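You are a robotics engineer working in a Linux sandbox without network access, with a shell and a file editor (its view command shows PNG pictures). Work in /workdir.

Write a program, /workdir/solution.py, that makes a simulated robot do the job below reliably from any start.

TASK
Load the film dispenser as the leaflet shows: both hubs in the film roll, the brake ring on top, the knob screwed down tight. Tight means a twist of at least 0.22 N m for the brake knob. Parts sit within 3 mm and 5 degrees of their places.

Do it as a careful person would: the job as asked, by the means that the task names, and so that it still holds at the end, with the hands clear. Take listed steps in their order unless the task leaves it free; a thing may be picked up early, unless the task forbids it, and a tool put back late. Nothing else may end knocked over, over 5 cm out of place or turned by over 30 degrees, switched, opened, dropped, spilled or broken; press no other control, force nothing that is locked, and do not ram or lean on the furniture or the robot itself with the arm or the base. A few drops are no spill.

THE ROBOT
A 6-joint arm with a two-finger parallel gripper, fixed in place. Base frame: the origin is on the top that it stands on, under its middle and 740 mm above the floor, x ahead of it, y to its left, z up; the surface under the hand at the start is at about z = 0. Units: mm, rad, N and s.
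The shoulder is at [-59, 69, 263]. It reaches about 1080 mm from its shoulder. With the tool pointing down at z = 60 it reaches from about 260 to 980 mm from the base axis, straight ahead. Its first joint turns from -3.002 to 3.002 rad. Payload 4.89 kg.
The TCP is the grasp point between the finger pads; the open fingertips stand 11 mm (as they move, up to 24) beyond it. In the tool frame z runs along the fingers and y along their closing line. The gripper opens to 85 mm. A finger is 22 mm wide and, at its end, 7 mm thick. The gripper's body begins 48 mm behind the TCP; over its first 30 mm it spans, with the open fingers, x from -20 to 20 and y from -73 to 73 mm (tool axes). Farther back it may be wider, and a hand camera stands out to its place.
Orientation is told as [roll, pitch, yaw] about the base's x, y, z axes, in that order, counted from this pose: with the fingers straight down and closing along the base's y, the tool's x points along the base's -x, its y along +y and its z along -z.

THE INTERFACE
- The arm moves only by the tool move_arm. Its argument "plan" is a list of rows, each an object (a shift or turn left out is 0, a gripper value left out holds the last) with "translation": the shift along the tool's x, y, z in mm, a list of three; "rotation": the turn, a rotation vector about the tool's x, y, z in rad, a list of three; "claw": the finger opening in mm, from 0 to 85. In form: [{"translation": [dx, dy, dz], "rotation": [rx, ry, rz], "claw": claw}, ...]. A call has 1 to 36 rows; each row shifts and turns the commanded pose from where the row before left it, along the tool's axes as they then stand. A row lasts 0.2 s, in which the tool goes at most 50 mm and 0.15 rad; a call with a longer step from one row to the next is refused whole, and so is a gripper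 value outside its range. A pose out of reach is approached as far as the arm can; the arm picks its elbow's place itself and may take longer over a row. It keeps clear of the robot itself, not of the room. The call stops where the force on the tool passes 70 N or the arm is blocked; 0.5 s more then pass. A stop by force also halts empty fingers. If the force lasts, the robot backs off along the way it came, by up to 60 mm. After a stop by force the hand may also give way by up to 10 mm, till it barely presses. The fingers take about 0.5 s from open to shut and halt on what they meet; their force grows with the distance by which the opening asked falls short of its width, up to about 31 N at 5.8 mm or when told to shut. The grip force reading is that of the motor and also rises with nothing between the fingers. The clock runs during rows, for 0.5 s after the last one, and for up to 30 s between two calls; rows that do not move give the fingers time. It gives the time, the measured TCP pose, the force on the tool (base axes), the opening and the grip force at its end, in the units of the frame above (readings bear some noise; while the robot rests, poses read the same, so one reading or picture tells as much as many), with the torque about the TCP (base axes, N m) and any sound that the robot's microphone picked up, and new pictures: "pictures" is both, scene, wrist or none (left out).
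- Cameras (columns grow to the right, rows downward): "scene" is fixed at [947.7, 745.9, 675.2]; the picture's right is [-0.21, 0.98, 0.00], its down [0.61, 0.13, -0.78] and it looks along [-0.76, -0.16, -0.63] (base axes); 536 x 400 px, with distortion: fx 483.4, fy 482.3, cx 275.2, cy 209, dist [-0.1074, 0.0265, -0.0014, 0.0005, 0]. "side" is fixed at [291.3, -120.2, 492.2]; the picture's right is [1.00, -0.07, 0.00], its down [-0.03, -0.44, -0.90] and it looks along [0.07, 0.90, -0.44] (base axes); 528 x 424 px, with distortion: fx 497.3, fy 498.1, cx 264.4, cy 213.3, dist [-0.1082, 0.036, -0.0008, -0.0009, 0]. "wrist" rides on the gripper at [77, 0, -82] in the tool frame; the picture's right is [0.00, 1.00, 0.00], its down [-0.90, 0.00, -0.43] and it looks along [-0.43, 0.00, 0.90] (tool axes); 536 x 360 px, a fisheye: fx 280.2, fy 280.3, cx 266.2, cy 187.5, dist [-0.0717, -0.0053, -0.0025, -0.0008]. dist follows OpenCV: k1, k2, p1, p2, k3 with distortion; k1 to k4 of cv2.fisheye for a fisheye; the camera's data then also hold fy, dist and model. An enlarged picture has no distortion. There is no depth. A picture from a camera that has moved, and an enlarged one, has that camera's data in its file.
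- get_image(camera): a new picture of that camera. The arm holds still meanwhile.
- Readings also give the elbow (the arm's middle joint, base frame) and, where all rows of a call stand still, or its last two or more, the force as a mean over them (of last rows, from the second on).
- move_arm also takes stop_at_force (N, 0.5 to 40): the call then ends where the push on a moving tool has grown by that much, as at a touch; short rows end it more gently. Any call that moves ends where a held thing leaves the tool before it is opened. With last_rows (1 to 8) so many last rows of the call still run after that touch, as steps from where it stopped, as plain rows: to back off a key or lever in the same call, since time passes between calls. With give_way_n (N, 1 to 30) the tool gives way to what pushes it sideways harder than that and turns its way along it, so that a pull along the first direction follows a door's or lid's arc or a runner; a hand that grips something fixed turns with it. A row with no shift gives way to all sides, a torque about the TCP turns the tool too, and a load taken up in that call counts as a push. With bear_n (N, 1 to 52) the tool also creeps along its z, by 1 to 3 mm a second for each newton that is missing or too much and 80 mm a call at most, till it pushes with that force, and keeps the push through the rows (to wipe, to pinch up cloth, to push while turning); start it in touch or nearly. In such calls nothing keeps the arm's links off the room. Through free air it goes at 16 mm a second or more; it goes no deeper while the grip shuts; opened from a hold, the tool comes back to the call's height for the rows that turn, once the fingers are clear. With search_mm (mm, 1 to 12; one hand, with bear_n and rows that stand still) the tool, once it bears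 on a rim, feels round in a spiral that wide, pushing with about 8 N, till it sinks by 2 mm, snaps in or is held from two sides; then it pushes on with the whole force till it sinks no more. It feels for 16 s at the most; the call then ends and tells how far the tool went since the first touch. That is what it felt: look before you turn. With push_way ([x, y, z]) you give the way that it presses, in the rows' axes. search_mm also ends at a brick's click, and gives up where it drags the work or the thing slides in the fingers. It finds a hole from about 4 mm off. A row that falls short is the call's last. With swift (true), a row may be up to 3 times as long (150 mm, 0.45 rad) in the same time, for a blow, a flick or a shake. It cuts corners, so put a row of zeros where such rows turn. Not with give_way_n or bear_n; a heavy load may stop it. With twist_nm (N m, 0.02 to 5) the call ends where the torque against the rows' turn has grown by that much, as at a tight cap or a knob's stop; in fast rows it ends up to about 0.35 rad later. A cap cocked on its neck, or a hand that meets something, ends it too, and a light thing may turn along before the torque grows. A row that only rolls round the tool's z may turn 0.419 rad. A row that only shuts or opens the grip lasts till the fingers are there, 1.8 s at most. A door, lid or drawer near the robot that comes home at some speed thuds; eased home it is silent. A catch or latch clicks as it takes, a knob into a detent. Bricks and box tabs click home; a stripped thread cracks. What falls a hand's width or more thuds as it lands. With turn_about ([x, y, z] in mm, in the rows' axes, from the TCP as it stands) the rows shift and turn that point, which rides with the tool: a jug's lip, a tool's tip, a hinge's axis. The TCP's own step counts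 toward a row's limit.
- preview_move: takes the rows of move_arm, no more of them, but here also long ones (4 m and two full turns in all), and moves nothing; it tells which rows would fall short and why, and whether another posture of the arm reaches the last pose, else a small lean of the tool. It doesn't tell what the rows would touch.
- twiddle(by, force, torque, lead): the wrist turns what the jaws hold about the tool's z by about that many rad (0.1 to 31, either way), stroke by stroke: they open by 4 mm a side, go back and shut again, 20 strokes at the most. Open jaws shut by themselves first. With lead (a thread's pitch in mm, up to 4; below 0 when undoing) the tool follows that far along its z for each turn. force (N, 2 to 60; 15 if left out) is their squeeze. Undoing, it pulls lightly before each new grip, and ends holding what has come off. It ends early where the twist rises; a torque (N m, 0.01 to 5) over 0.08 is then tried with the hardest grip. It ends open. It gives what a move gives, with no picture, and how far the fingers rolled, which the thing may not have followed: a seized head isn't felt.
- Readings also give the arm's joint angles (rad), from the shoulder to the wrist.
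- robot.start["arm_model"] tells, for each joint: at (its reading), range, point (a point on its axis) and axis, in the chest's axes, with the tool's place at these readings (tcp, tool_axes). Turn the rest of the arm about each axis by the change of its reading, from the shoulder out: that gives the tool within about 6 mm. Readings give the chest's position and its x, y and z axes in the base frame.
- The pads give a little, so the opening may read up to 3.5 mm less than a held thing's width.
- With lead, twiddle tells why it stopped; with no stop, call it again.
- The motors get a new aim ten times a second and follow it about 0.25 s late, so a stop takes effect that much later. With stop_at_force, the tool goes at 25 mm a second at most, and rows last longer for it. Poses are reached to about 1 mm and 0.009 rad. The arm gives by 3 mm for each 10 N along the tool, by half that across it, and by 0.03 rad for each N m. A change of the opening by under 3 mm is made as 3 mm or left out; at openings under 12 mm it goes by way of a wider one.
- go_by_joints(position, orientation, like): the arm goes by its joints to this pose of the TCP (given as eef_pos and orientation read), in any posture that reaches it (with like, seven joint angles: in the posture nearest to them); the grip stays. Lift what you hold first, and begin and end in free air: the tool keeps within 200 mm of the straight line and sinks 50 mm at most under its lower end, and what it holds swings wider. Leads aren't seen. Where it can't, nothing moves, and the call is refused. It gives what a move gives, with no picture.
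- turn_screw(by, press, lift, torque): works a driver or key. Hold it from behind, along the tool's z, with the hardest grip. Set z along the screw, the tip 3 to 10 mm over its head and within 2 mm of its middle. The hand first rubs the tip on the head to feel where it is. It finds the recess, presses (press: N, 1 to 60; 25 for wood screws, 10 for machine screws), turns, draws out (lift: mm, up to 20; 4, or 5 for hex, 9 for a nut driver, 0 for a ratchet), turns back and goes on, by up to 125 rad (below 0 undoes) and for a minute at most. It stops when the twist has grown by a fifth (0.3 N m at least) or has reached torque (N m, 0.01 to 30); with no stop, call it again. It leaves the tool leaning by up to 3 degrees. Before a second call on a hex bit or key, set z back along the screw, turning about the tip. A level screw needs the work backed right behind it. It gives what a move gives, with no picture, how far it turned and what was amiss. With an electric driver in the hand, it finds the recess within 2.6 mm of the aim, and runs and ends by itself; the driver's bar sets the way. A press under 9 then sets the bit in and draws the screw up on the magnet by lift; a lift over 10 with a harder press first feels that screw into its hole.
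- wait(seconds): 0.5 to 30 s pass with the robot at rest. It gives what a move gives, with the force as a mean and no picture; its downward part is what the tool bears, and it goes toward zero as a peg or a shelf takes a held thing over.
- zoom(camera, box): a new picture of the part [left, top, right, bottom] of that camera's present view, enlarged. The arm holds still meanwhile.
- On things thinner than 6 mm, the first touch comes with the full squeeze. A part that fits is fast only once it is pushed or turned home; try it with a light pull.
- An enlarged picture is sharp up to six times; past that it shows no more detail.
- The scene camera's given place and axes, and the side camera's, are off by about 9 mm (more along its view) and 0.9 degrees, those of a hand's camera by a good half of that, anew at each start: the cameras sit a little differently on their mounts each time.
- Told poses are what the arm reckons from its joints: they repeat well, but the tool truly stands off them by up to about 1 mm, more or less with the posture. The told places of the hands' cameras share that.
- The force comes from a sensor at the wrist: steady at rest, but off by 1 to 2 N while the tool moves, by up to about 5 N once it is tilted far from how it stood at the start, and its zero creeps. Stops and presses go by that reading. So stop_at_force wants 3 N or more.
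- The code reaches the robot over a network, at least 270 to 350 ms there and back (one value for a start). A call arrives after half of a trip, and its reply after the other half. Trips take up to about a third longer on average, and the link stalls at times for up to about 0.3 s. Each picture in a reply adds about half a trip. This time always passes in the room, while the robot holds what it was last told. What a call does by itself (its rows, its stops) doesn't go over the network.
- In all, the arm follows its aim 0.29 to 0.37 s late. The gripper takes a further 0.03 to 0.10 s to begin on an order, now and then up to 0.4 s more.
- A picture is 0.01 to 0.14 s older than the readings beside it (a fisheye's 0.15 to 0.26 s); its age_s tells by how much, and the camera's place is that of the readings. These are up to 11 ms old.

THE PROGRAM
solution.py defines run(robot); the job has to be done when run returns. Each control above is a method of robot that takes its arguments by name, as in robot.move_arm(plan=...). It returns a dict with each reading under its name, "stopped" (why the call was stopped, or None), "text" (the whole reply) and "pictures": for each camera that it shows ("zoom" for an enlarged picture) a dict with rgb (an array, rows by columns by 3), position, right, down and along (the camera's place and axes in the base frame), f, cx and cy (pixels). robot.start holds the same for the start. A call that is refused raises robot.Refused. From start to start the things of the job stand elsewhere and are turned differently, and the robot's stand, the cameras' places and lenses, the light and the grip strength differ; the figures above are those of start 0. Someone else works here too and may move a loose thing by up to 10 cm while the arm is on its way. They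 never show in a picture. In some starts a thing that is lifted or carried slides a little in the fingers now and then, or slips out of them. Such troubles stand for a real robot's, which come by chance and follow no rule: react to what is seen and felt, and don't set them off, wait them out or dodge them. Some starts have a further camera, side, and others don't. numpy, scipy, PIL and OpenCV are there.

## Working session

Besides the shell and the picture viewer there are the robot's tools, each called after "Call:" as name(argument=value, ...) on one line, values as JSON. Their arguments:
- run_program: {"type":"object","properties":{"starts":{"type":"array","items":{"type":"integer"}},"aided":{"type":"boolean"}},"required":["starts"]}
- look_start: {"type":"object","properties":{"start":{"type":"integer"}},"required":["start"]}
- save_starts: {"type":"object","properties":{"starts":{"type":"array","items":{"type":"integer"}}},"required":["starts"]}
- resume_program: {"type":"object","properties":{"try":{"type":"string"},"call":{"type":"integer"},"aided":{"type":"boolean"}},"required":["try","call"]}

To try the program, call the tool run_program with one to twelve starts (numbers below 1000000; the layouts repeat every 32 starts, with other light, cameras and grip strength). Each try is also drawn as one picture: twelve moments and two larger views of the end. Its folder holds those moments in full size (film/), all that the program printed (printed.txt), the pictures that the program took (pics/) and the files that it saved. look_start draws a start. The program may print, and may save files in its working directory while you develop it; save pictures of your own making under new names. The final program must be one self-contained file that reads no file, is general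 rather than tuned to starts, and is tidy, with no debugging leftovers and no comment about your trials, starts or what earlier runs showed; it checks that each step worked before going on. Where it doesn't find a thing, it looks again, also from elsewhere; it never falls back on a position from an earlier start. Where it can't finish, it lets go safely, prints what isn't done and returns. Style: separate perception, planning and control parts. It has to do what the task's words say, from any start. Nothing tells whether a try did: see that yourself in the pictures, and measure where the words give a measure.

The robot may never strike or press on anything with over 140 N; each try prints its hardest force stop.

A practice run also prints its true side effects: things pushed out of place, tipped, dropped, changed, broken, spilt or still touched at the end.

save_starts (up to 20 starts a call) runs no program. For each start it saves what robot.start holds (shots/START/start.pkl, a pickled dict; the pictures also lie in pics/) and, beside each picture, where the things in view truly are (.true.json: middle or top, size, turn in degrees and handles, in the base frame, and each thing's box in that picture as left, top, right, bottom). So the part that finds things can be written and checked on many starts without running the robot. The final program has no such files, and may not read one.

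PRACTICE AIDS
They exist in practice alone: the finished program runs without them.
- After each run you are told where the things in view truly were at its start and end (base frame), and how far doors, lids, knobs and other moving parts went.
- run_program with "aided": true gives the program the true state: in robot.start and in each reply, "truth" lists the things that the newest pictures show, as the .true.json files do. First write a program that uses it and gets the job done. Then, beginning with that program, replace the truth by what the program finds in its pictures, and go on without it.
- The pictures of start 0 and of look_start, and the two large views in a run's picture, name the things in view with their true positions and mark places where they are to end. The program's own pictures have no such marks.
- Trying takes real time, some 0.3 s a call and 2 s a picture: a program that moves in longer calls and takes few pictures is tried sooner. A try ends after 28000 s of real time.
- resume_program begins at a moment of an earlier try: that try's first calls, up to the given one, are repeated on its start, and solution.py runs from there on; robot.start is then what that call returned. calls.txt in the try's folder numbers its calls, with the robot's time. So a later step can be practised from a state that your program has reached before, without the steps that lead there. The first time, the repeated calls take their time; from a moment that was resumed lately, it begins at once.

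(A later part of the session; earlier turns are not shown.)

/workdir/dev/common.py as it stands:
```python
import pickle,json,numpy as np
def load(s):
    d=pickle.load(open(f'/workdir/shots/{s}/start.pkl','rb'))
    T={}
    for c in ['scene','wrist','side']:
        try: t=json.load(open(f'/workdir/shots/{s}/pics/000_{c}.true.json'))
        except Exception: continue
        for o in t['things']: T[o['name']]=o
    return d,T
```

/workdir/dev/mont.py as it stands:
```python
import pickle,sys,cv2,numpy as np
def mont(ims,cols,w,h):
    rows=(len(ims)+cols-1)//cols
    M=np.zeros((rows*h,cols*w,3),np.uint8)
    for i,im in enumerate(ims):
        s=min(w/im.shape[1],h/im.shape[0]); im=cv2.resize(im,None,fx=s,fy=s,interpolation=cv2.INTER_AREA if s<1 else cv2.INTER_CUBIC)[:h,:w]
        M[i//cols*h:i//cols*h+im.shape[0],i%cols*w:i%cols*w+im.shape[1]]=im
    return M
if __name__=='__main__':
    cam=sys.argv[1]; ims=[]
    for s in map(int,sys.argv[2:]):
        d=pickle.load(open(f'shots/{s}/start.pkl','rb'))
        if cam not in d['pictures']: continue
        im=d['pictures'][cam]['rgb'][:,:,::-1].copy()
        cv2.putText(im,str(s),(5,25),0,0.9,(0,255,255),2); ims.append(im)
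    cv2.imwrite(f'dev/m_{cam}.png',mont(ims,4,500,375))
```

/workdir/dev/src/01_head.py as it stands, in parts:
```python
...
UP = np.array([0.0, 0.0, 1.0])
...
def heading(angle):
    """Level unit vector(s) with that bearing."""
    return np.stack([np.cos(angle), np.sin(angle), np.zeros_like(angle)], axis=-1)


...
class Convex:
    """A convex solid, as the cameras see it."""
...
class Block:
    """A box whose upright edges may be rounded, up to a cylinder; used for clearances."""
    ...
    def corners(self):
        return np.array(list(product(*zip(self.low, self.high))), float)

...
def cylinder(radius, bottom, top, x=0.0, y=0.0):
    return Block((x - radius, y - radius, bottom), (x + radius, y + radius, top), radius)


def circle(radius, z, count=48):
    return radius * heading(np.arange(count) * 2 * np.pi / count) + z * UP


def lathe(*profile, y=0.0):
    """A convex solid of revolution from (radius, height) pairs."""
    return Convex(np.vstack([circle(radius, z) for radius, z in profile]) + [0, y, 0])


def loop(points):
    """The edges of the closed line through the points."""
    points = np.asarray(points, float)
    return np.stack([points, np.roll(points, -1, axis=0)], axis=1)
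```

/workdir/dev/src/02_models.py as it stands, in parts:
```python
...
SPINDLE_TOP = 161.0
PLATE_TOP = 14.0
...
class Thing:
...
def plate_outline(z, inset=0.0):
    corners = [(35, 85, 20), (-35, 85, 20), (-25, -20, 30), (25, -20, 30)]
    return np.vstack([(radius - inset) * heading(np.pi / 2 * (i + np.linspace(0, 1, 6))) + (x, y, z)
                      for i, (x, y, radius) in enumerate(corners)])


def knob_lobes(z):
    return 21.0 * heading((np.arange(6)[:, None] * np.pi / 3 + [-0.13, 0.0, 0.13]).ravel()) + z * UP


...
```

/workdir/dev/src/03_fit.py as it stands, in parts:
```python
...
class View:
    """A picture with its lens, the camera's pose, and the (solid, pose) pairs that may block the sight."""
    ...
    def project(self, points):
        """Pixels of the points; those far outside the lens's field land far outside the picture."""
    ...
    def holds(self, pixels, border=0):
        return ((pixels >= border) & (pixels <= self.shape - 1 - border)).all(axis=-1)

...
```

View /workdir/dev/a.png

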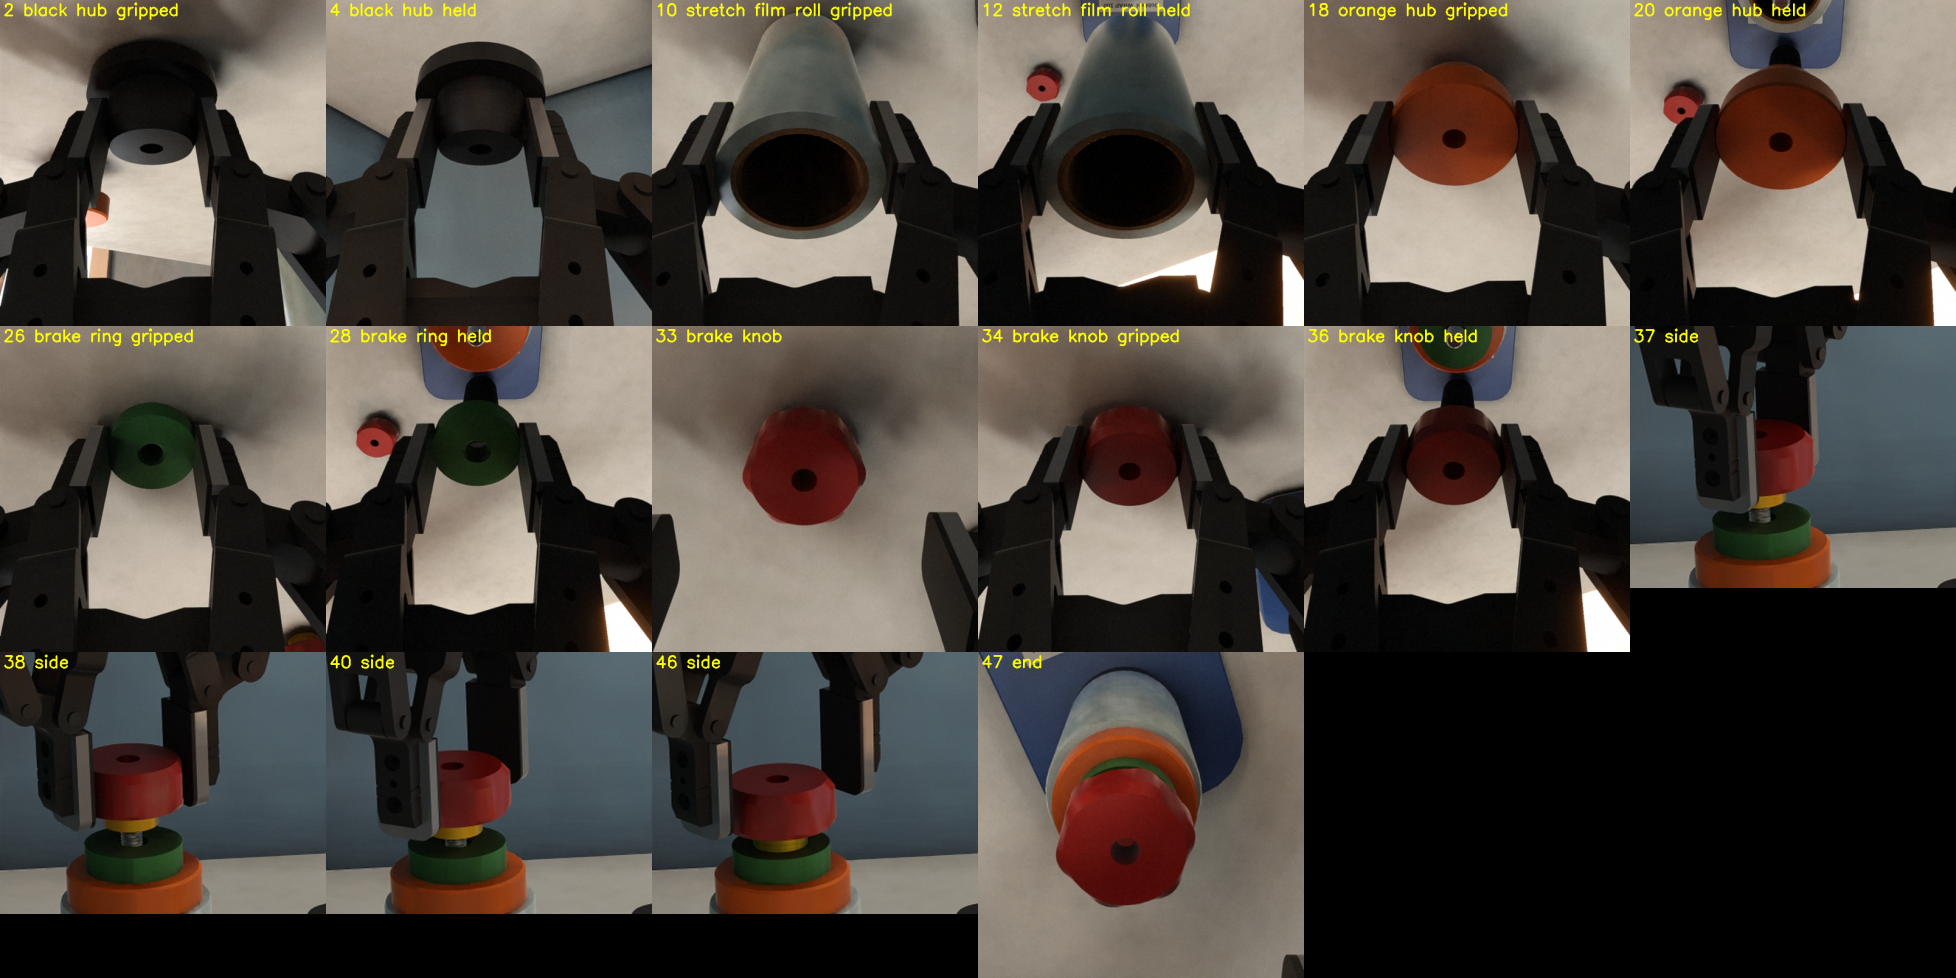

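```bash
cd /workdir && python dev/mont.py scene 0 1 2 3 5 6 7 8 9 11 12 14 16 17 18 19 && python dev/mont.py wrist 0 1 2 3 5 6 7 8 9 11 12 14 && python - <<'E'
import sys; sys.path.insert(0,'dev')
from common import *
for s in range(32):
    d,T=load(s); L=T.get('leaflet'); D=T['film dispenser']
    c=d['pictures']['scene']
    print(s,'leaf',L and (L['centre'][:2],L['yaw']),'disp',D['centre'][:2],D['yaw'],'eef',np.round(d['eef_pos']),np.round(d['orientation'],1)[2],'cam',np.round(c['position']),'side' in d['pictures'])
print(d['arm_model']); print(d.keys())
E
```

```text
0 leaf ([137.0, 895.0], 43.0) disp [212.0, 590.0] -112.0 eef [228. 557. 359.] 0.0 cam [948. 746. 675.] True
1 leaf None disp [318.0, -270.0] 165.0 eef [ -37. -559.  327.] 0.0 cam [-156. -874.  847.] True
2 leaf None disp [670.0, 84.0] -85.0 eef [ 522. -233.  324.] 0.0 cam [1132.  -10.  884.] True
3 leaf None disp [939.0, 84.0] -146.0 eef [ 588. -232.  269.] 0.0 cam [1256.  -49.  850.] True
4 leaf None disp [185.0, 507.0] 54.0 eef [327. 355. 315.] 0.0 cam [984. 703. 774.] True
5 leaf ([49.0, 832.0], 45.0) disp [266.0, 734.0] 156.0 eef [207. 606. 295.] 0.0 cam [270. -49. 737.] True
6 leaf ([475.0, -482.0], -96.0) disp [211.0, -527.0] 59.0 eef [ 272. -399.  356.] -0.0 cam [-266. -872.  790.] True
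7 leaf None disp [857.0, 267.0] 48.0 eef [632. -93. 334.] -0.0 cam [269.  33. 806.] True
8 leaf None disp [244.0, -414.0] 86.0 eef [  44. -565.  276.] 0.0 cam [ 397. -647.  717.] True
9 leaf ([-141.0, 487.0], 91.0) disp [74.0, 560.0] -35.0 eef [194. 450. 314.] 0.0 cam [ 487. -196.  670.] True
10 leaf None disp [355.0, 808.0] -109.0 eef [422. 294. 258.] 0.0 cam [-111.  189.  594.] True
11 leaf ([682.0, 91.0], -47.0) disp [398.0, -294.0] 40.0 eef [439.  54. 315.] -0.0 cam [ 401. -960.  633.] True
12 leaf None disp [285.0, -439.0] 82.0 eef [-159. -759.  321.] 0.0 cam [466. 164. 690.] True
13 leaf None disp [487.0, 711.0] 176.0 eef [129. 539. 310.] 0.0 cam [1072.  702.  629.] True
14 leaf None disp [877.0, 328.0] -65.0 eef [429. 156. 280.] 0.0 cam [187. 486. 761.] True
15 leaf ([773.0, 5.0], -42.0) disp [470.0, -239.0] -3.0 eef [ 471. -217.  282.] -0.0 cam [-111.   72.  618.] True
16 leaf None disp [821.0, 256.0] 164.0 eef [ 476. -286.  277.] 0.0 cam [1223. -476.  746.] True
17 leaf ([647.0, 119.0], -38.0) disp [485.0, -231.0] 33.0 eef [485.  40. 368.] 0.0 cam [ 524. -745.  806.] True
18 leaf None disp [344.0, 826.0] 41.0 eef [385. 481. 345.] 0.0 cam [970. 624. 743.] True
19 leaf ([302.0, 216.0], 3.0) disp [615.0, 28.0] -99.0 eef [466. 311. 316.] 0.0 cam [  25. -557.  765.] True
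20 leaf ([658.0, 103.0], -43.0) disp [628.0, -157.0] 64.0 eef [434. 182. 364.] 0.0 cam [ 474. -715.  833.] True
21 leaf None disp [702.0, 31.0] 81.0 eef [395. 484. 330.] 0.0 cam [  12. -266.  666.] True
22 leaf ([216.0, 934.0], 41.0) disp [309.0, 728.0] 136.0 eef [101. 580. 333.] 0.0 cam [1056.  669.  648.] True
23 leaf ([-69.0, 742.0], 45.0) disp [70.0, 562.0] -114.0 eef [ 69. 445. 284.] 0.0 cam [646. 563. 795.] True
24 leaf None disp [795.0, 276.0] 5.0 eef [452. 342. 323.] 0.0 cam [-126. -446.  786.] True
25 leaf ([-147.0, 454.0], 90.0) disp [65.0, 509.0] -142.0 eef [ 15. 445. 274.] 0.0 cam [ 824. -354. 1317.] True
26 leaf None disp [512.0, 573.0] 48.0 eef [414. 322. 361.] 0.0 cam [-214.  359.  763.] True
27 leaf None disp [242.0, 745.0] -165.0 eef [457. 264. 311.] 0.0 cam [788. 578. 864.] True
28 leaf None disp [291.0, 777.0] 20.0 eef [428. 252. 332.] 0.0 cam [ 79. 110. 769.] True
29 leaf ([886.0, -176.0], -44.0) disp [656.0, -401.0] -47.0 eef [ 607. -208.  320.] 0.0 cam [ 794. -990.  729.] True
30 leaf None disp [178.0, -468.0] -43.0 eef [ 142. -577.  263.] 0.0 cam [ 472. -886.  840.] True
31 leaf None disp [584.0, -141.0] -113.0 eef [ 502. -251.  318.] 0.0 cam [  54. -641.  561.] True
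{'at': [-0.78278, 0.04677, 0.0, 1.85546, 1.90258, 1.57097, -0.78278], 'range': [[-2.96706, 2.96706], [-1.65806, 1.95477], [0.0, 0.0], [0.03491, 2.86234], [-1.15192, 4.76475], [-2.96706, 2.96706], [-3.05433, 3.05433]], 'point': [[60.0, 0.0, 0.0], [157.3, 97.8, 0.0], [157.3, 97.8, 0.0], [79.0, -9.1, 424.6], [341.8, -270.5, 297.0], [431.4, -180.5, 297.0], [502.3, -251.0, 197.1]], 'axis': [[0.0, 0.0, 1.0], [0.7053, 0.7089, 0.0], [0.0, 0.0, 0.0], [0.7053, 0.7089, 0.0], [-0.7053, -0.7089, 0.0], [-0.7089, 0.7053, -0.0004], [0.0002, -0.0003, -1.0]], 'slides': [False, False, False, False, False, False, False], 'tcp': [502.3, -251.1, 55.0], 'tool_axes': [[-1.0, 0.0001, -0.0002], [0.0001, 1.0, -0.0003], [0.0002, -0.0003, -1.0]]}
dict_keys(['stopped', 'text', 'time_s', 'eef_pos', 'orientation', 'force', 'wrist_torque', 'grip_width', 'gripper_force', 'joint angles', 'elbow', 'chest position', 'chest axes', 'pictures', 'arm_model'])
```

View /workdir/dev/m_scene.png

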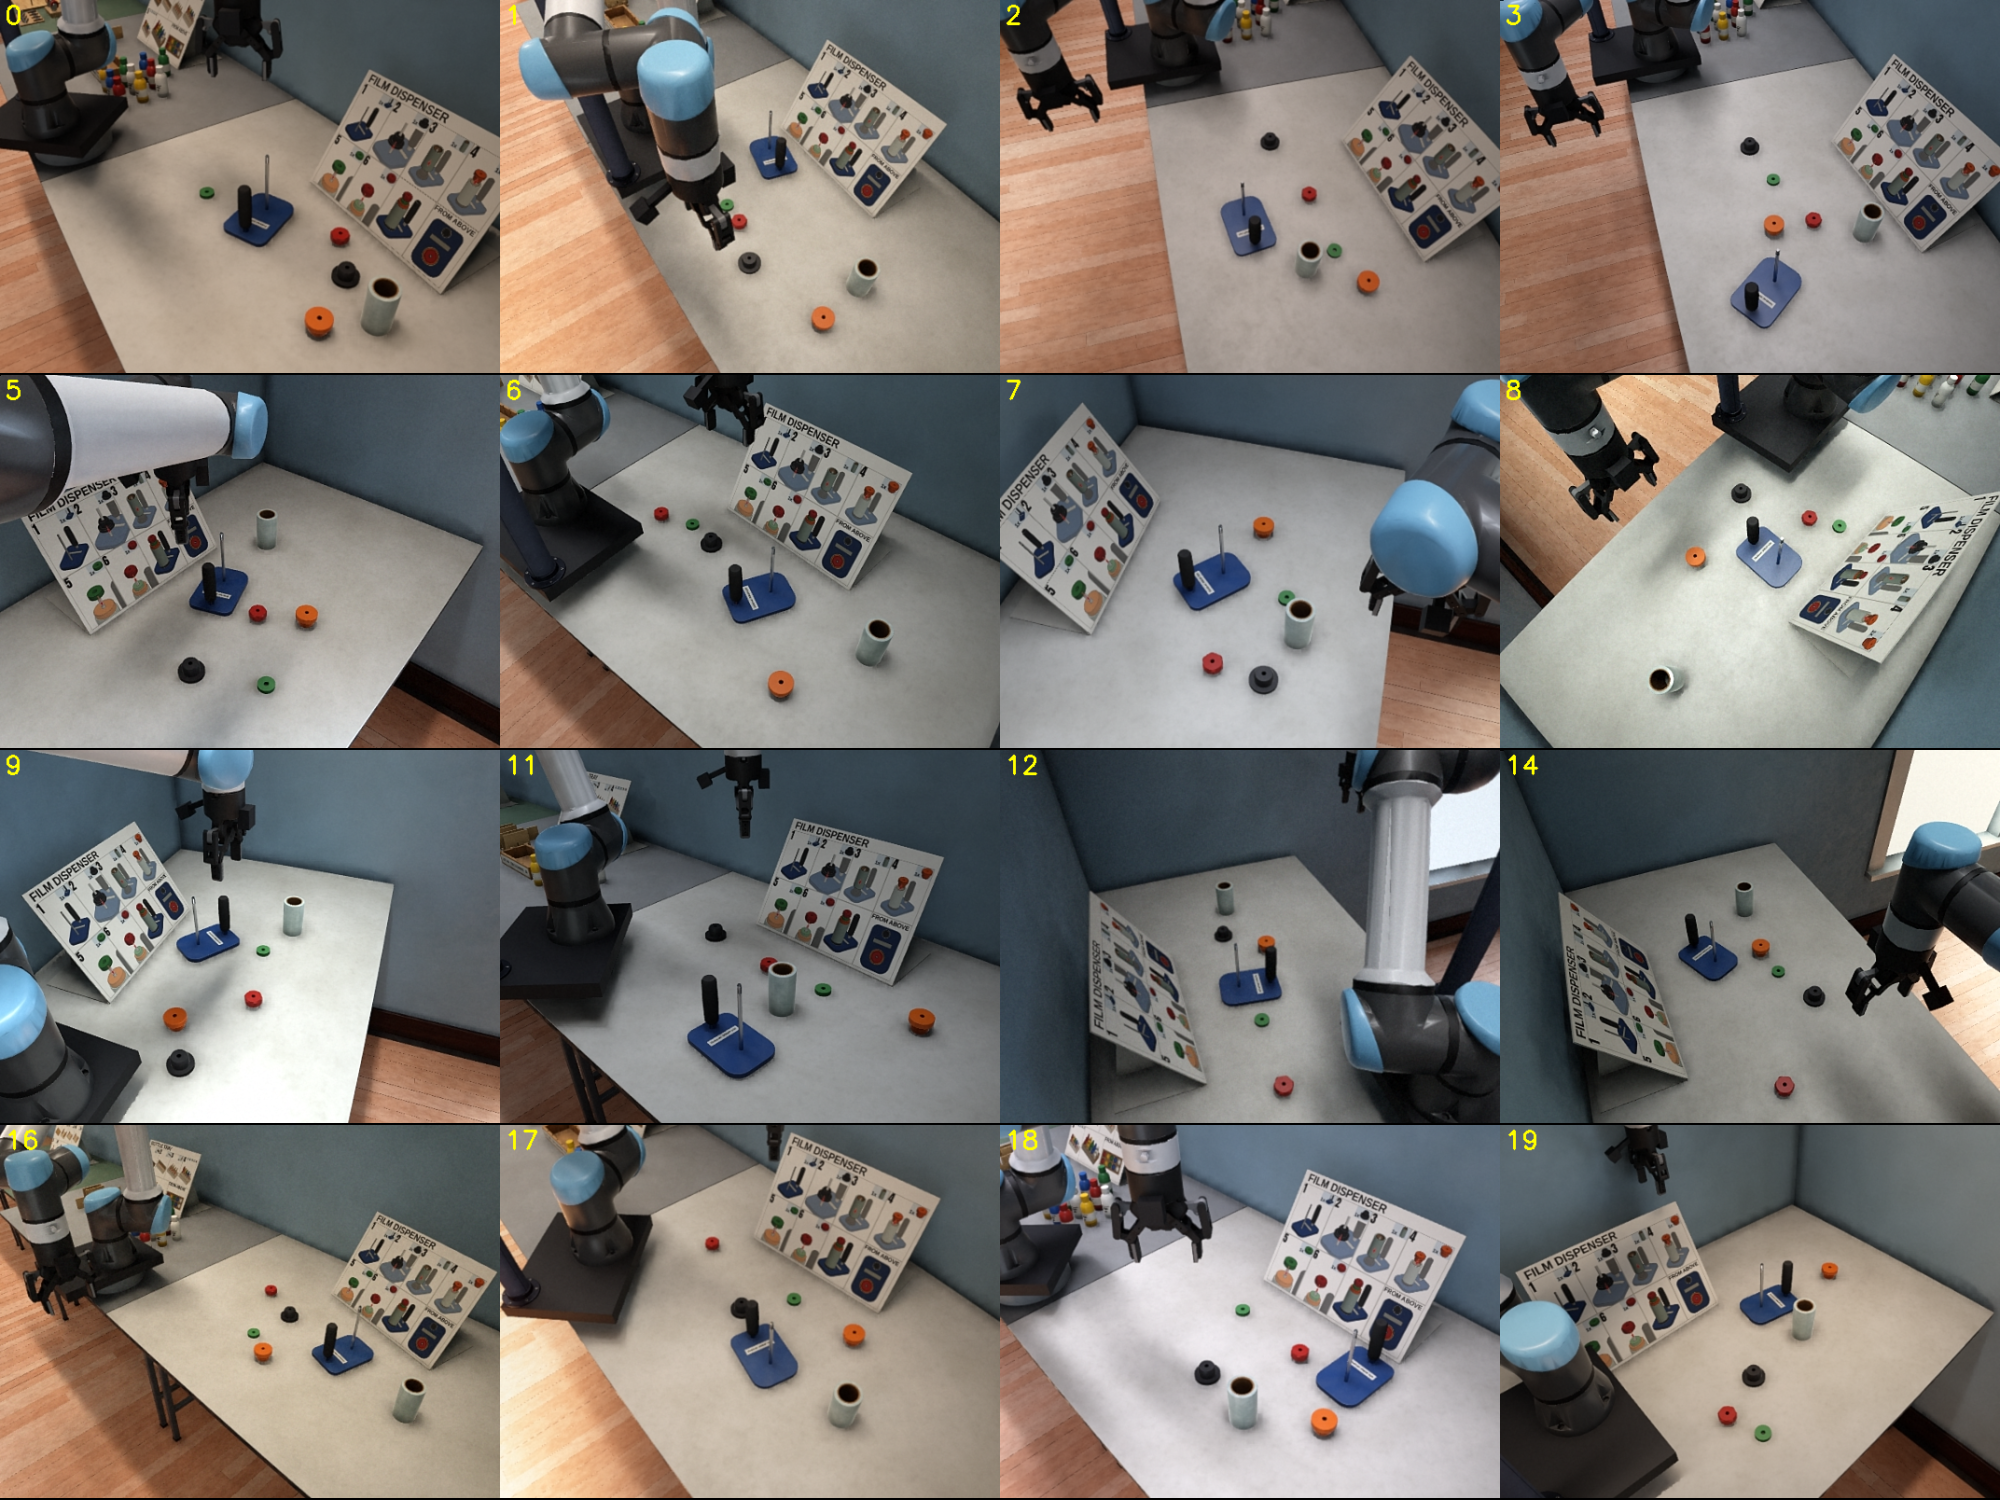

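View /workdir/dev/m_wrist.png

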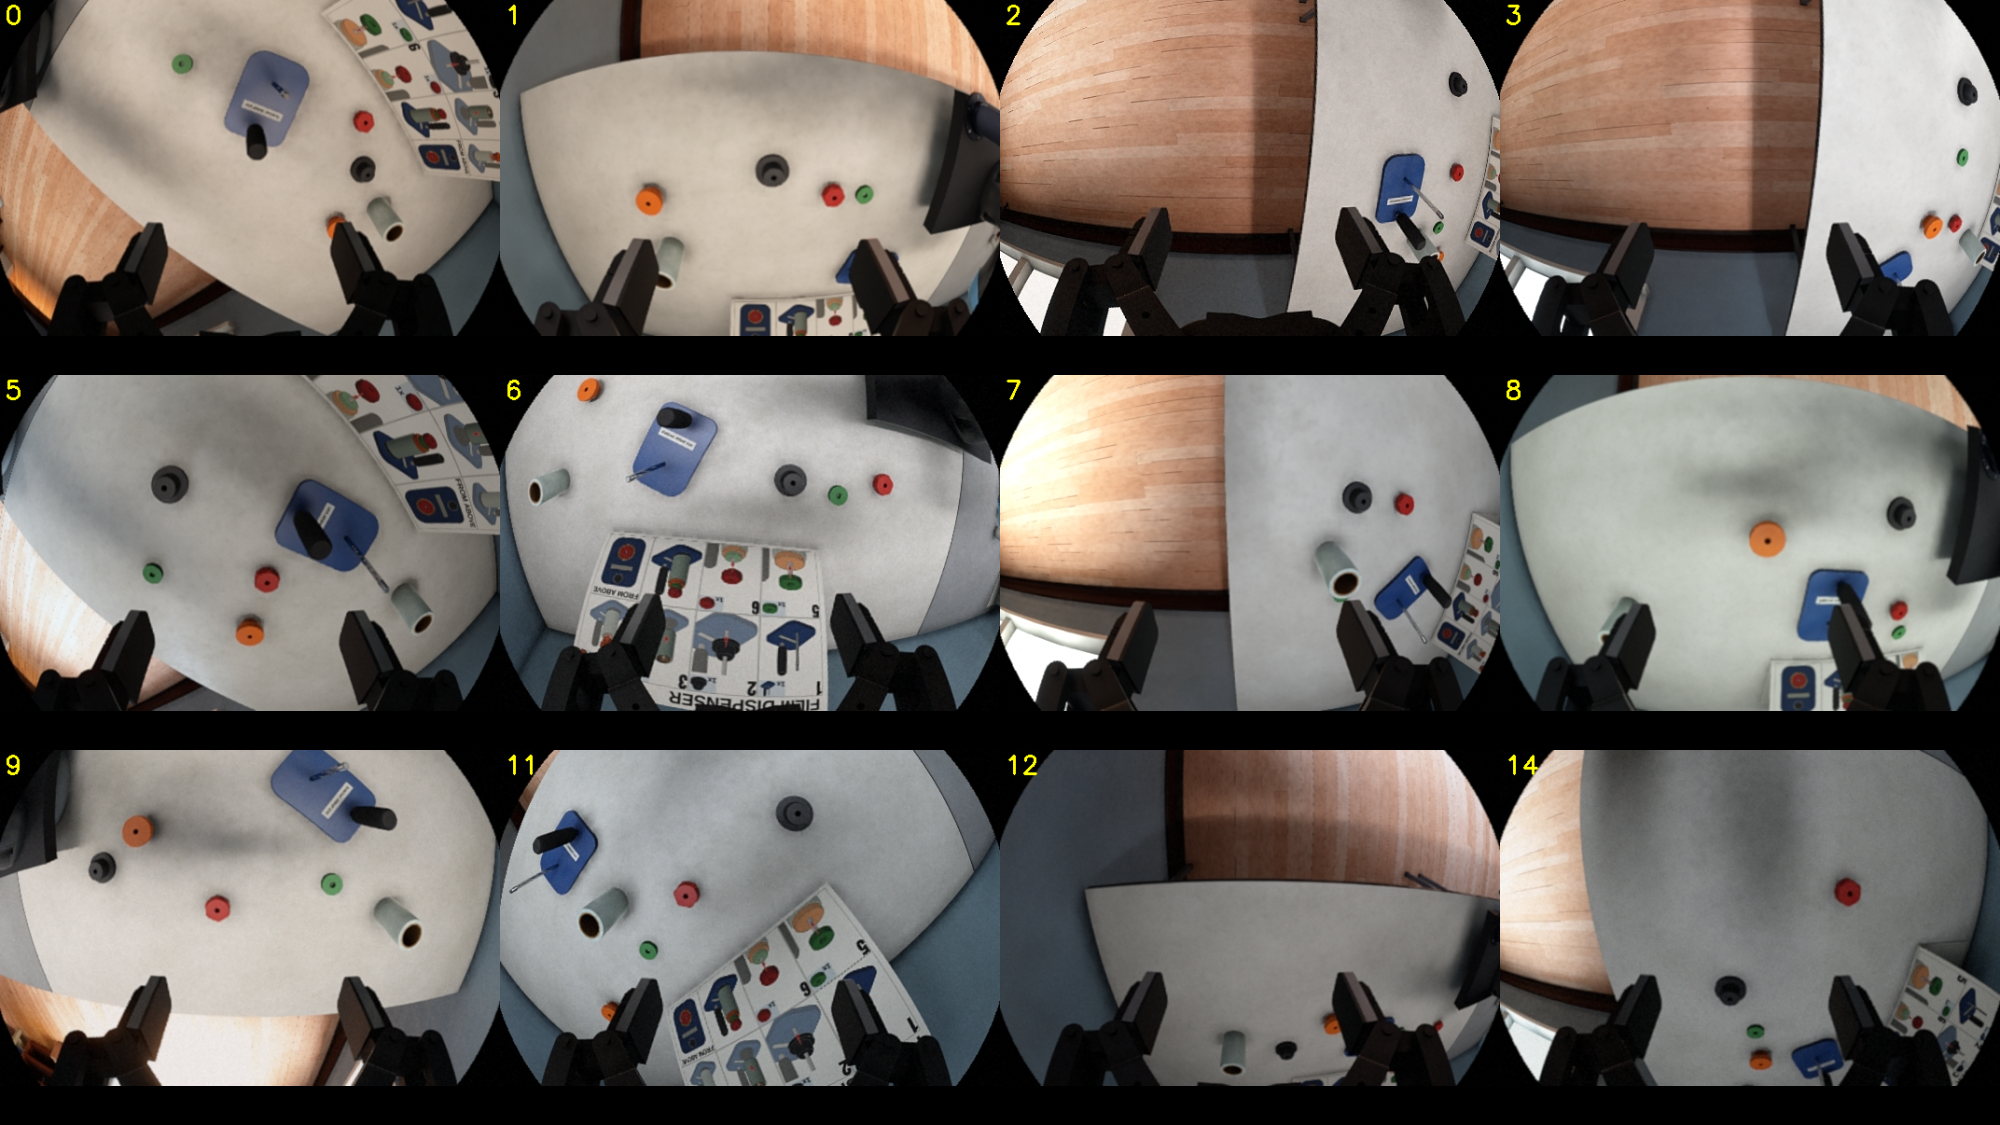

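```bash
cd /workdir && python - <<'E'
import re
s=open('dev/src/02_models.py').read()
a=s.index("def knob_lobes"); b=s.index("PARTS = ")
s=s[:a]+'''def knob_lobes(pair):
    """Two opposite lobes of the knob."""
    angles = pair * np.pi / 3 + np.add.outer([0, np.pi], [-0.33, -0.11, 0, 0.11, 0.33]).ravel()
    radii = np.tile([19.5, 20.9, 20.9, 20.9, 19.5], 2)[:, None]
    return Convex(np.vstack([heading(angles) * np.minimum(radii, most) + z * UP
                             for most, z in ((19, 7.7), (21, 9.8), (21, 22), (18, 25))]))


DISPENSER = Thing(
    "film dispenser", "blue",
    solids=[Convex(np.vstack([plate_outline(2), plate_outline(13), plate_outline(PLATE_TOP, 1)])),
            lathe((4, PLATE_TOP), (4, 158.5), (3, SPINDLE_TOP)),
            lathe((10.5, 28), (13.9, 33), (15, 81), (13.9, 125), (10.8, 130), y=84)],
    lines=[loop(circle(3, SPINDLE_TOP)), loop([(-35, 43, 14.2), (35, 43, 14.2), (35, 57, 14.2), (-35, 57, 14.2)])],
    blocks=[Block((-55, -50, 0), (55, 105, PLATE_TOP), 20), cylinder(4, 0, SPINDLE_TOP), cylinder(15, 0, 130, y=84)],
    period=2 * np.pi)
BLACK_HUB = Thing(
    "black hub", "black",
    solids=[lathe((28, 0), (28, 10)), lathe((18.7, 10), (18.7, 27), (16, 32))],
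    lines=[loop(circle(4.5, 32)), loop(circle(6.5, 0))],
    blocks=[cylinder(28, 0, 10), cylinder(18.7, 10, 32)],
    rests=(0.0, 2.07, np.pi), seat=14, waist=(18.7, 10, 27), girth=(28, 0, 10), rights_from=0.6)
ROLL = Thing(
    "film roll", "film",
    solids=[lathe((22, 0), (27.9, 1), (27.9, 99), (22, 100))],
    lines=[loop(circle(22, 100)), loop(circle(22, 0))],
    blocks=[cylinder(28, 0, 100)],
    rests=(0.0, np.pi / 2), seat=24, waist=(28, 72, 100), girth=(28, 30, 70), reversible=True)
ORANGE_HUB = Thing(
    "orange hub", "orange",
    solids=[lathe((16, 0), (18.7, 5), (18.7, 22)), lathe((25, 22), (25, 33), (24, 34))],
    lines=[loop(circle(4.5, 34)), loop(circle(6.5, 0))],
    blocks=[cylinder(18.7, 0, 22), cylinder(25, 22, 34)],
    rests=(0.0, 1.22, np.pi), seat=102, waist=(25, 22, 33), girth=(25, 22, 33))
RING = Thing(
    "brake ring", "green",
    solids=[lathe((18, 0), (18, 10))],
    lines=[loop(circle(5.5, 10)), loop(circle(5.5, 0))],
    blocks=[cylinder(18, 0, 10)],
    rests=(0.0, np.pi / 2), seat=136, waist=(18, 0, 10), girth=(18, 0, 10), rights_from=0.6, reversible=True)
KNOB = Thing(
    "brake knob", "red",
    solids=[lathe((10, 0), (10, 7.7)), lathe((19, 7.7), (19, 23.8), (18, 25)), *map(knob_lobes, range(3))],
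    lines=[loop(circle(4.3, 25)), loop(circle(10, 0))],
    blocks=[cylinder(10, 0, 7), cylinder(21, 7, 25)],
    rests=(0.0, 0.7, np.pi / 2, np.pi), period=np.pi / 3, seat=146, waist=(21, 3, 22), girth=(21, 7, 22))

'''+s[b:]
open('dev/src/02_models.py','w').write(s)
E
cat > dev/col.py <<'E'
import sys,pickle; sys.path.insert(0,'dev')
exec(''.join(open(f'dev/src/{f}').read() for f in['01_head.py','02_models.py','03_fit.py']))
from common import load
np.set_printoptions(precision=2,suppress=True,linewidth=200)
K={'black hub':BLACK_HUB,'stretch film roll':ROLL,'orange hub':ORANGE_HUB,'brake ring':RING,'brake knob':KNOB,'film dispenser':DISPENSER}
import json
out={k:[] for k in K}; W=[]
for s in range(40):
    d,T=load(s)
    for cam,c in d['pictures'].items():
        t=json.load(open(f'shots/{s}/pics/000_{cam}.true.json'))
        im=np.log(cv2.GaussianBlur(c['rgb'].astype(np.float32),(0,0),1)+5)
        f=np.dstack([im[...,0]-im[...,1],im[...,2]-im[...,1],im.max(2)])
        m=(abs(f[...,0])<.17)&(abs(f[...,1]+.04)<.2); m&=f[...,2]>np.median(f[m][:,2])-.2; m&=f[...,2]>np.percentile(f[m][:,2],90)-.6
        w=np.median(f[m],0); W.append(w); f-=w
        for o in t['things']:
            if o['name'] not in K: continue
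            l,tp,r,b=o['box']; cx,cy=(l+r)/2,(tp+b)/2; h=(r-l)*.2;g=(b-tp)*.2
            if 'roll' in o['name']:
                if cam=='wrist': continue
                cy+=g*.7;g*=.7
            p=f[int(cy-g):int(cy+g)+1,int(cx-h):int(cx+h)+1].reshape(-1,3)
            if len(p): out[o['name']].append(np.median(p,0))
for k,v in list(out.items())+[('white',W)]: print(k,len(v)); print(np.percentile(v,[2,10,30,50,70,90,98],axis=0).T)
E
python dev/col.py
```

```text
Traceback (most recent call last):
  File "/workdir/dev/col.py", line 18, in <module>
    l,tp,r,b=o['box']; cx,cy=(l+r)/2,(tp+b)/2; h=(r-l)*.2;g=(b-tp)*.2
             ~^^^^^^^
KeyError: 'box'
```

```bash
cd /workdir && python -c "
import json;t=json.load(open('shots/0/pics/000_scene.true.json'));print(t.keys(),t['things'][0]);print({k:v for k,v in t.items() if k!='things'})" | cut -c1-900
```

```text
dict_keys(['time_s', 'things']) {'name': 'film dispenser', 'centre': [212.0, 590.0, 80.0], 'size': [110.0, 155.0, 160.0], 'yaw': -112.0, 'tilt': 0, 'foot_top_z': [0.0, 161.0], 'box': [240, 165, 315, 265]}
{'time_s': 0.0}
```

```bash
cd /workdir && sed -i "s/if o\['name'\] not in K: continue/if o['name'] not in K or 'box' not in o: continue/" dev/col.py && python dev/col.py
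```

```text
black hub 118
[[-0.03 -0.02 -0.    0.01  0.02  0.05  0.09]
 [-0.04  0.    0.03  0.04  0.06  0.07  0.08]
 [-2.82 -2.14 -1.94 -1.8  -1.62 -1.16 -0.83]]
stretch film roll 80
[[-0.11 -0.1  -0.09 -0.08 -0.07 -0.04  0.05]
 [-0.1  -0.04 -0.02 -0.02 -0.01 -0.    0.01]
 [-1.23 -0.6  -0.45 -0.39 -0.34 -0.25  0.04]]
orange hub 114
[[ 0.44  0.57  0.67  0.71  0.75  0.82  0.87]
 [-1.06 -1.   -0.94 -0.89 -0.78 -0.5  -0.26]
 [-0.75 -0.38 -0.14  0.01  0.11  0.18  0.25]]
brake ring 116
[[-0.65 -0.62 -0.58 -0.55 -0.49 -0.43 -0.29]
 [-0.58 -0.53 -0.51 -0.47 -0.43 -0.37 -0.24]
 [-1.   -0.74 -0.56 -0.46 -0.4  -0.34 -0.2 ]]
brake knob 118
[[ 0.52  0.8   1.1   1.21  1.28  1.39  1.46]
 [-0.15 -0.13 -0.1  -0.08 -0.06 -0.03  0.01]
 [-1.17 -0.44 -0.28 -0.2  -0.13 -0.06  0.04]]
film dispenser 120
[[-0.42 -0.36 -0.19 -0.1  -0.01  0.01  0.05]
 [-0.05 -0.01  0.02  0.21  0.36  0.48  0.55]
 [-1.82 -0.89 -0.61 -0.47 -0.34 -0.11 -0.02]]
white 120
[[-0.04 -0.02  0.01  0.03  0.05  0.08  0.11]
 [-0.14 -0.11 -0.08 -0.05 -0.03  0.    0.03]
 [ 4.83  4.96  5.08  5.18  5.27  5.38  5.51]]
```

```bash
cd /workdir && cat > dev/pole.py <<'E'
import sys,pickle; sys.path.insert(0,'dev')
exec(''.join(open(f'dev/src/{f}').read() for f in['01_head.py','02_models.py','03_fit.py']))
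from common import load
from mont import mont
c=[]
for s in range(32):
    d,T=load(s)
    for cam,p in d['pictures'].items():
        v=View(p); P=np.array([[-95,-170,z] for z in range(100,1001,100)],float); px=v.project(P); h=v.holds(px)
        if h.any(): c.append((P[h][:,2].max()+h.sum(),s,cam,v,px,h))
c.sort(key=lambda t:-t[0]); ims=[]
for _,s,cam,v,px,h in c[:12]:
    im=(255*(v.rgb/255.)**.6).astype(np.uint8)[:,:,::-1].copy()
    for q in px[h]: cv2.circle(im,tuple(q.astype(int)),3,(0,255,0),-1)
    for q in v.project(Block((-130,-215,65),(150,140,100)).corners()): cv2.circle(im,tuple(q.astype(int)),3,(0,0,255),-1)
    cv2.putText(im,f'{s} {cam} {_}',(200,25),0,.8,(0,255,255),2); ims.append(im)
cv2.imwrite('dev/a.png',mont(ims,4,480,360))
E
python dev/pole.py
```

```text
(no output)
```

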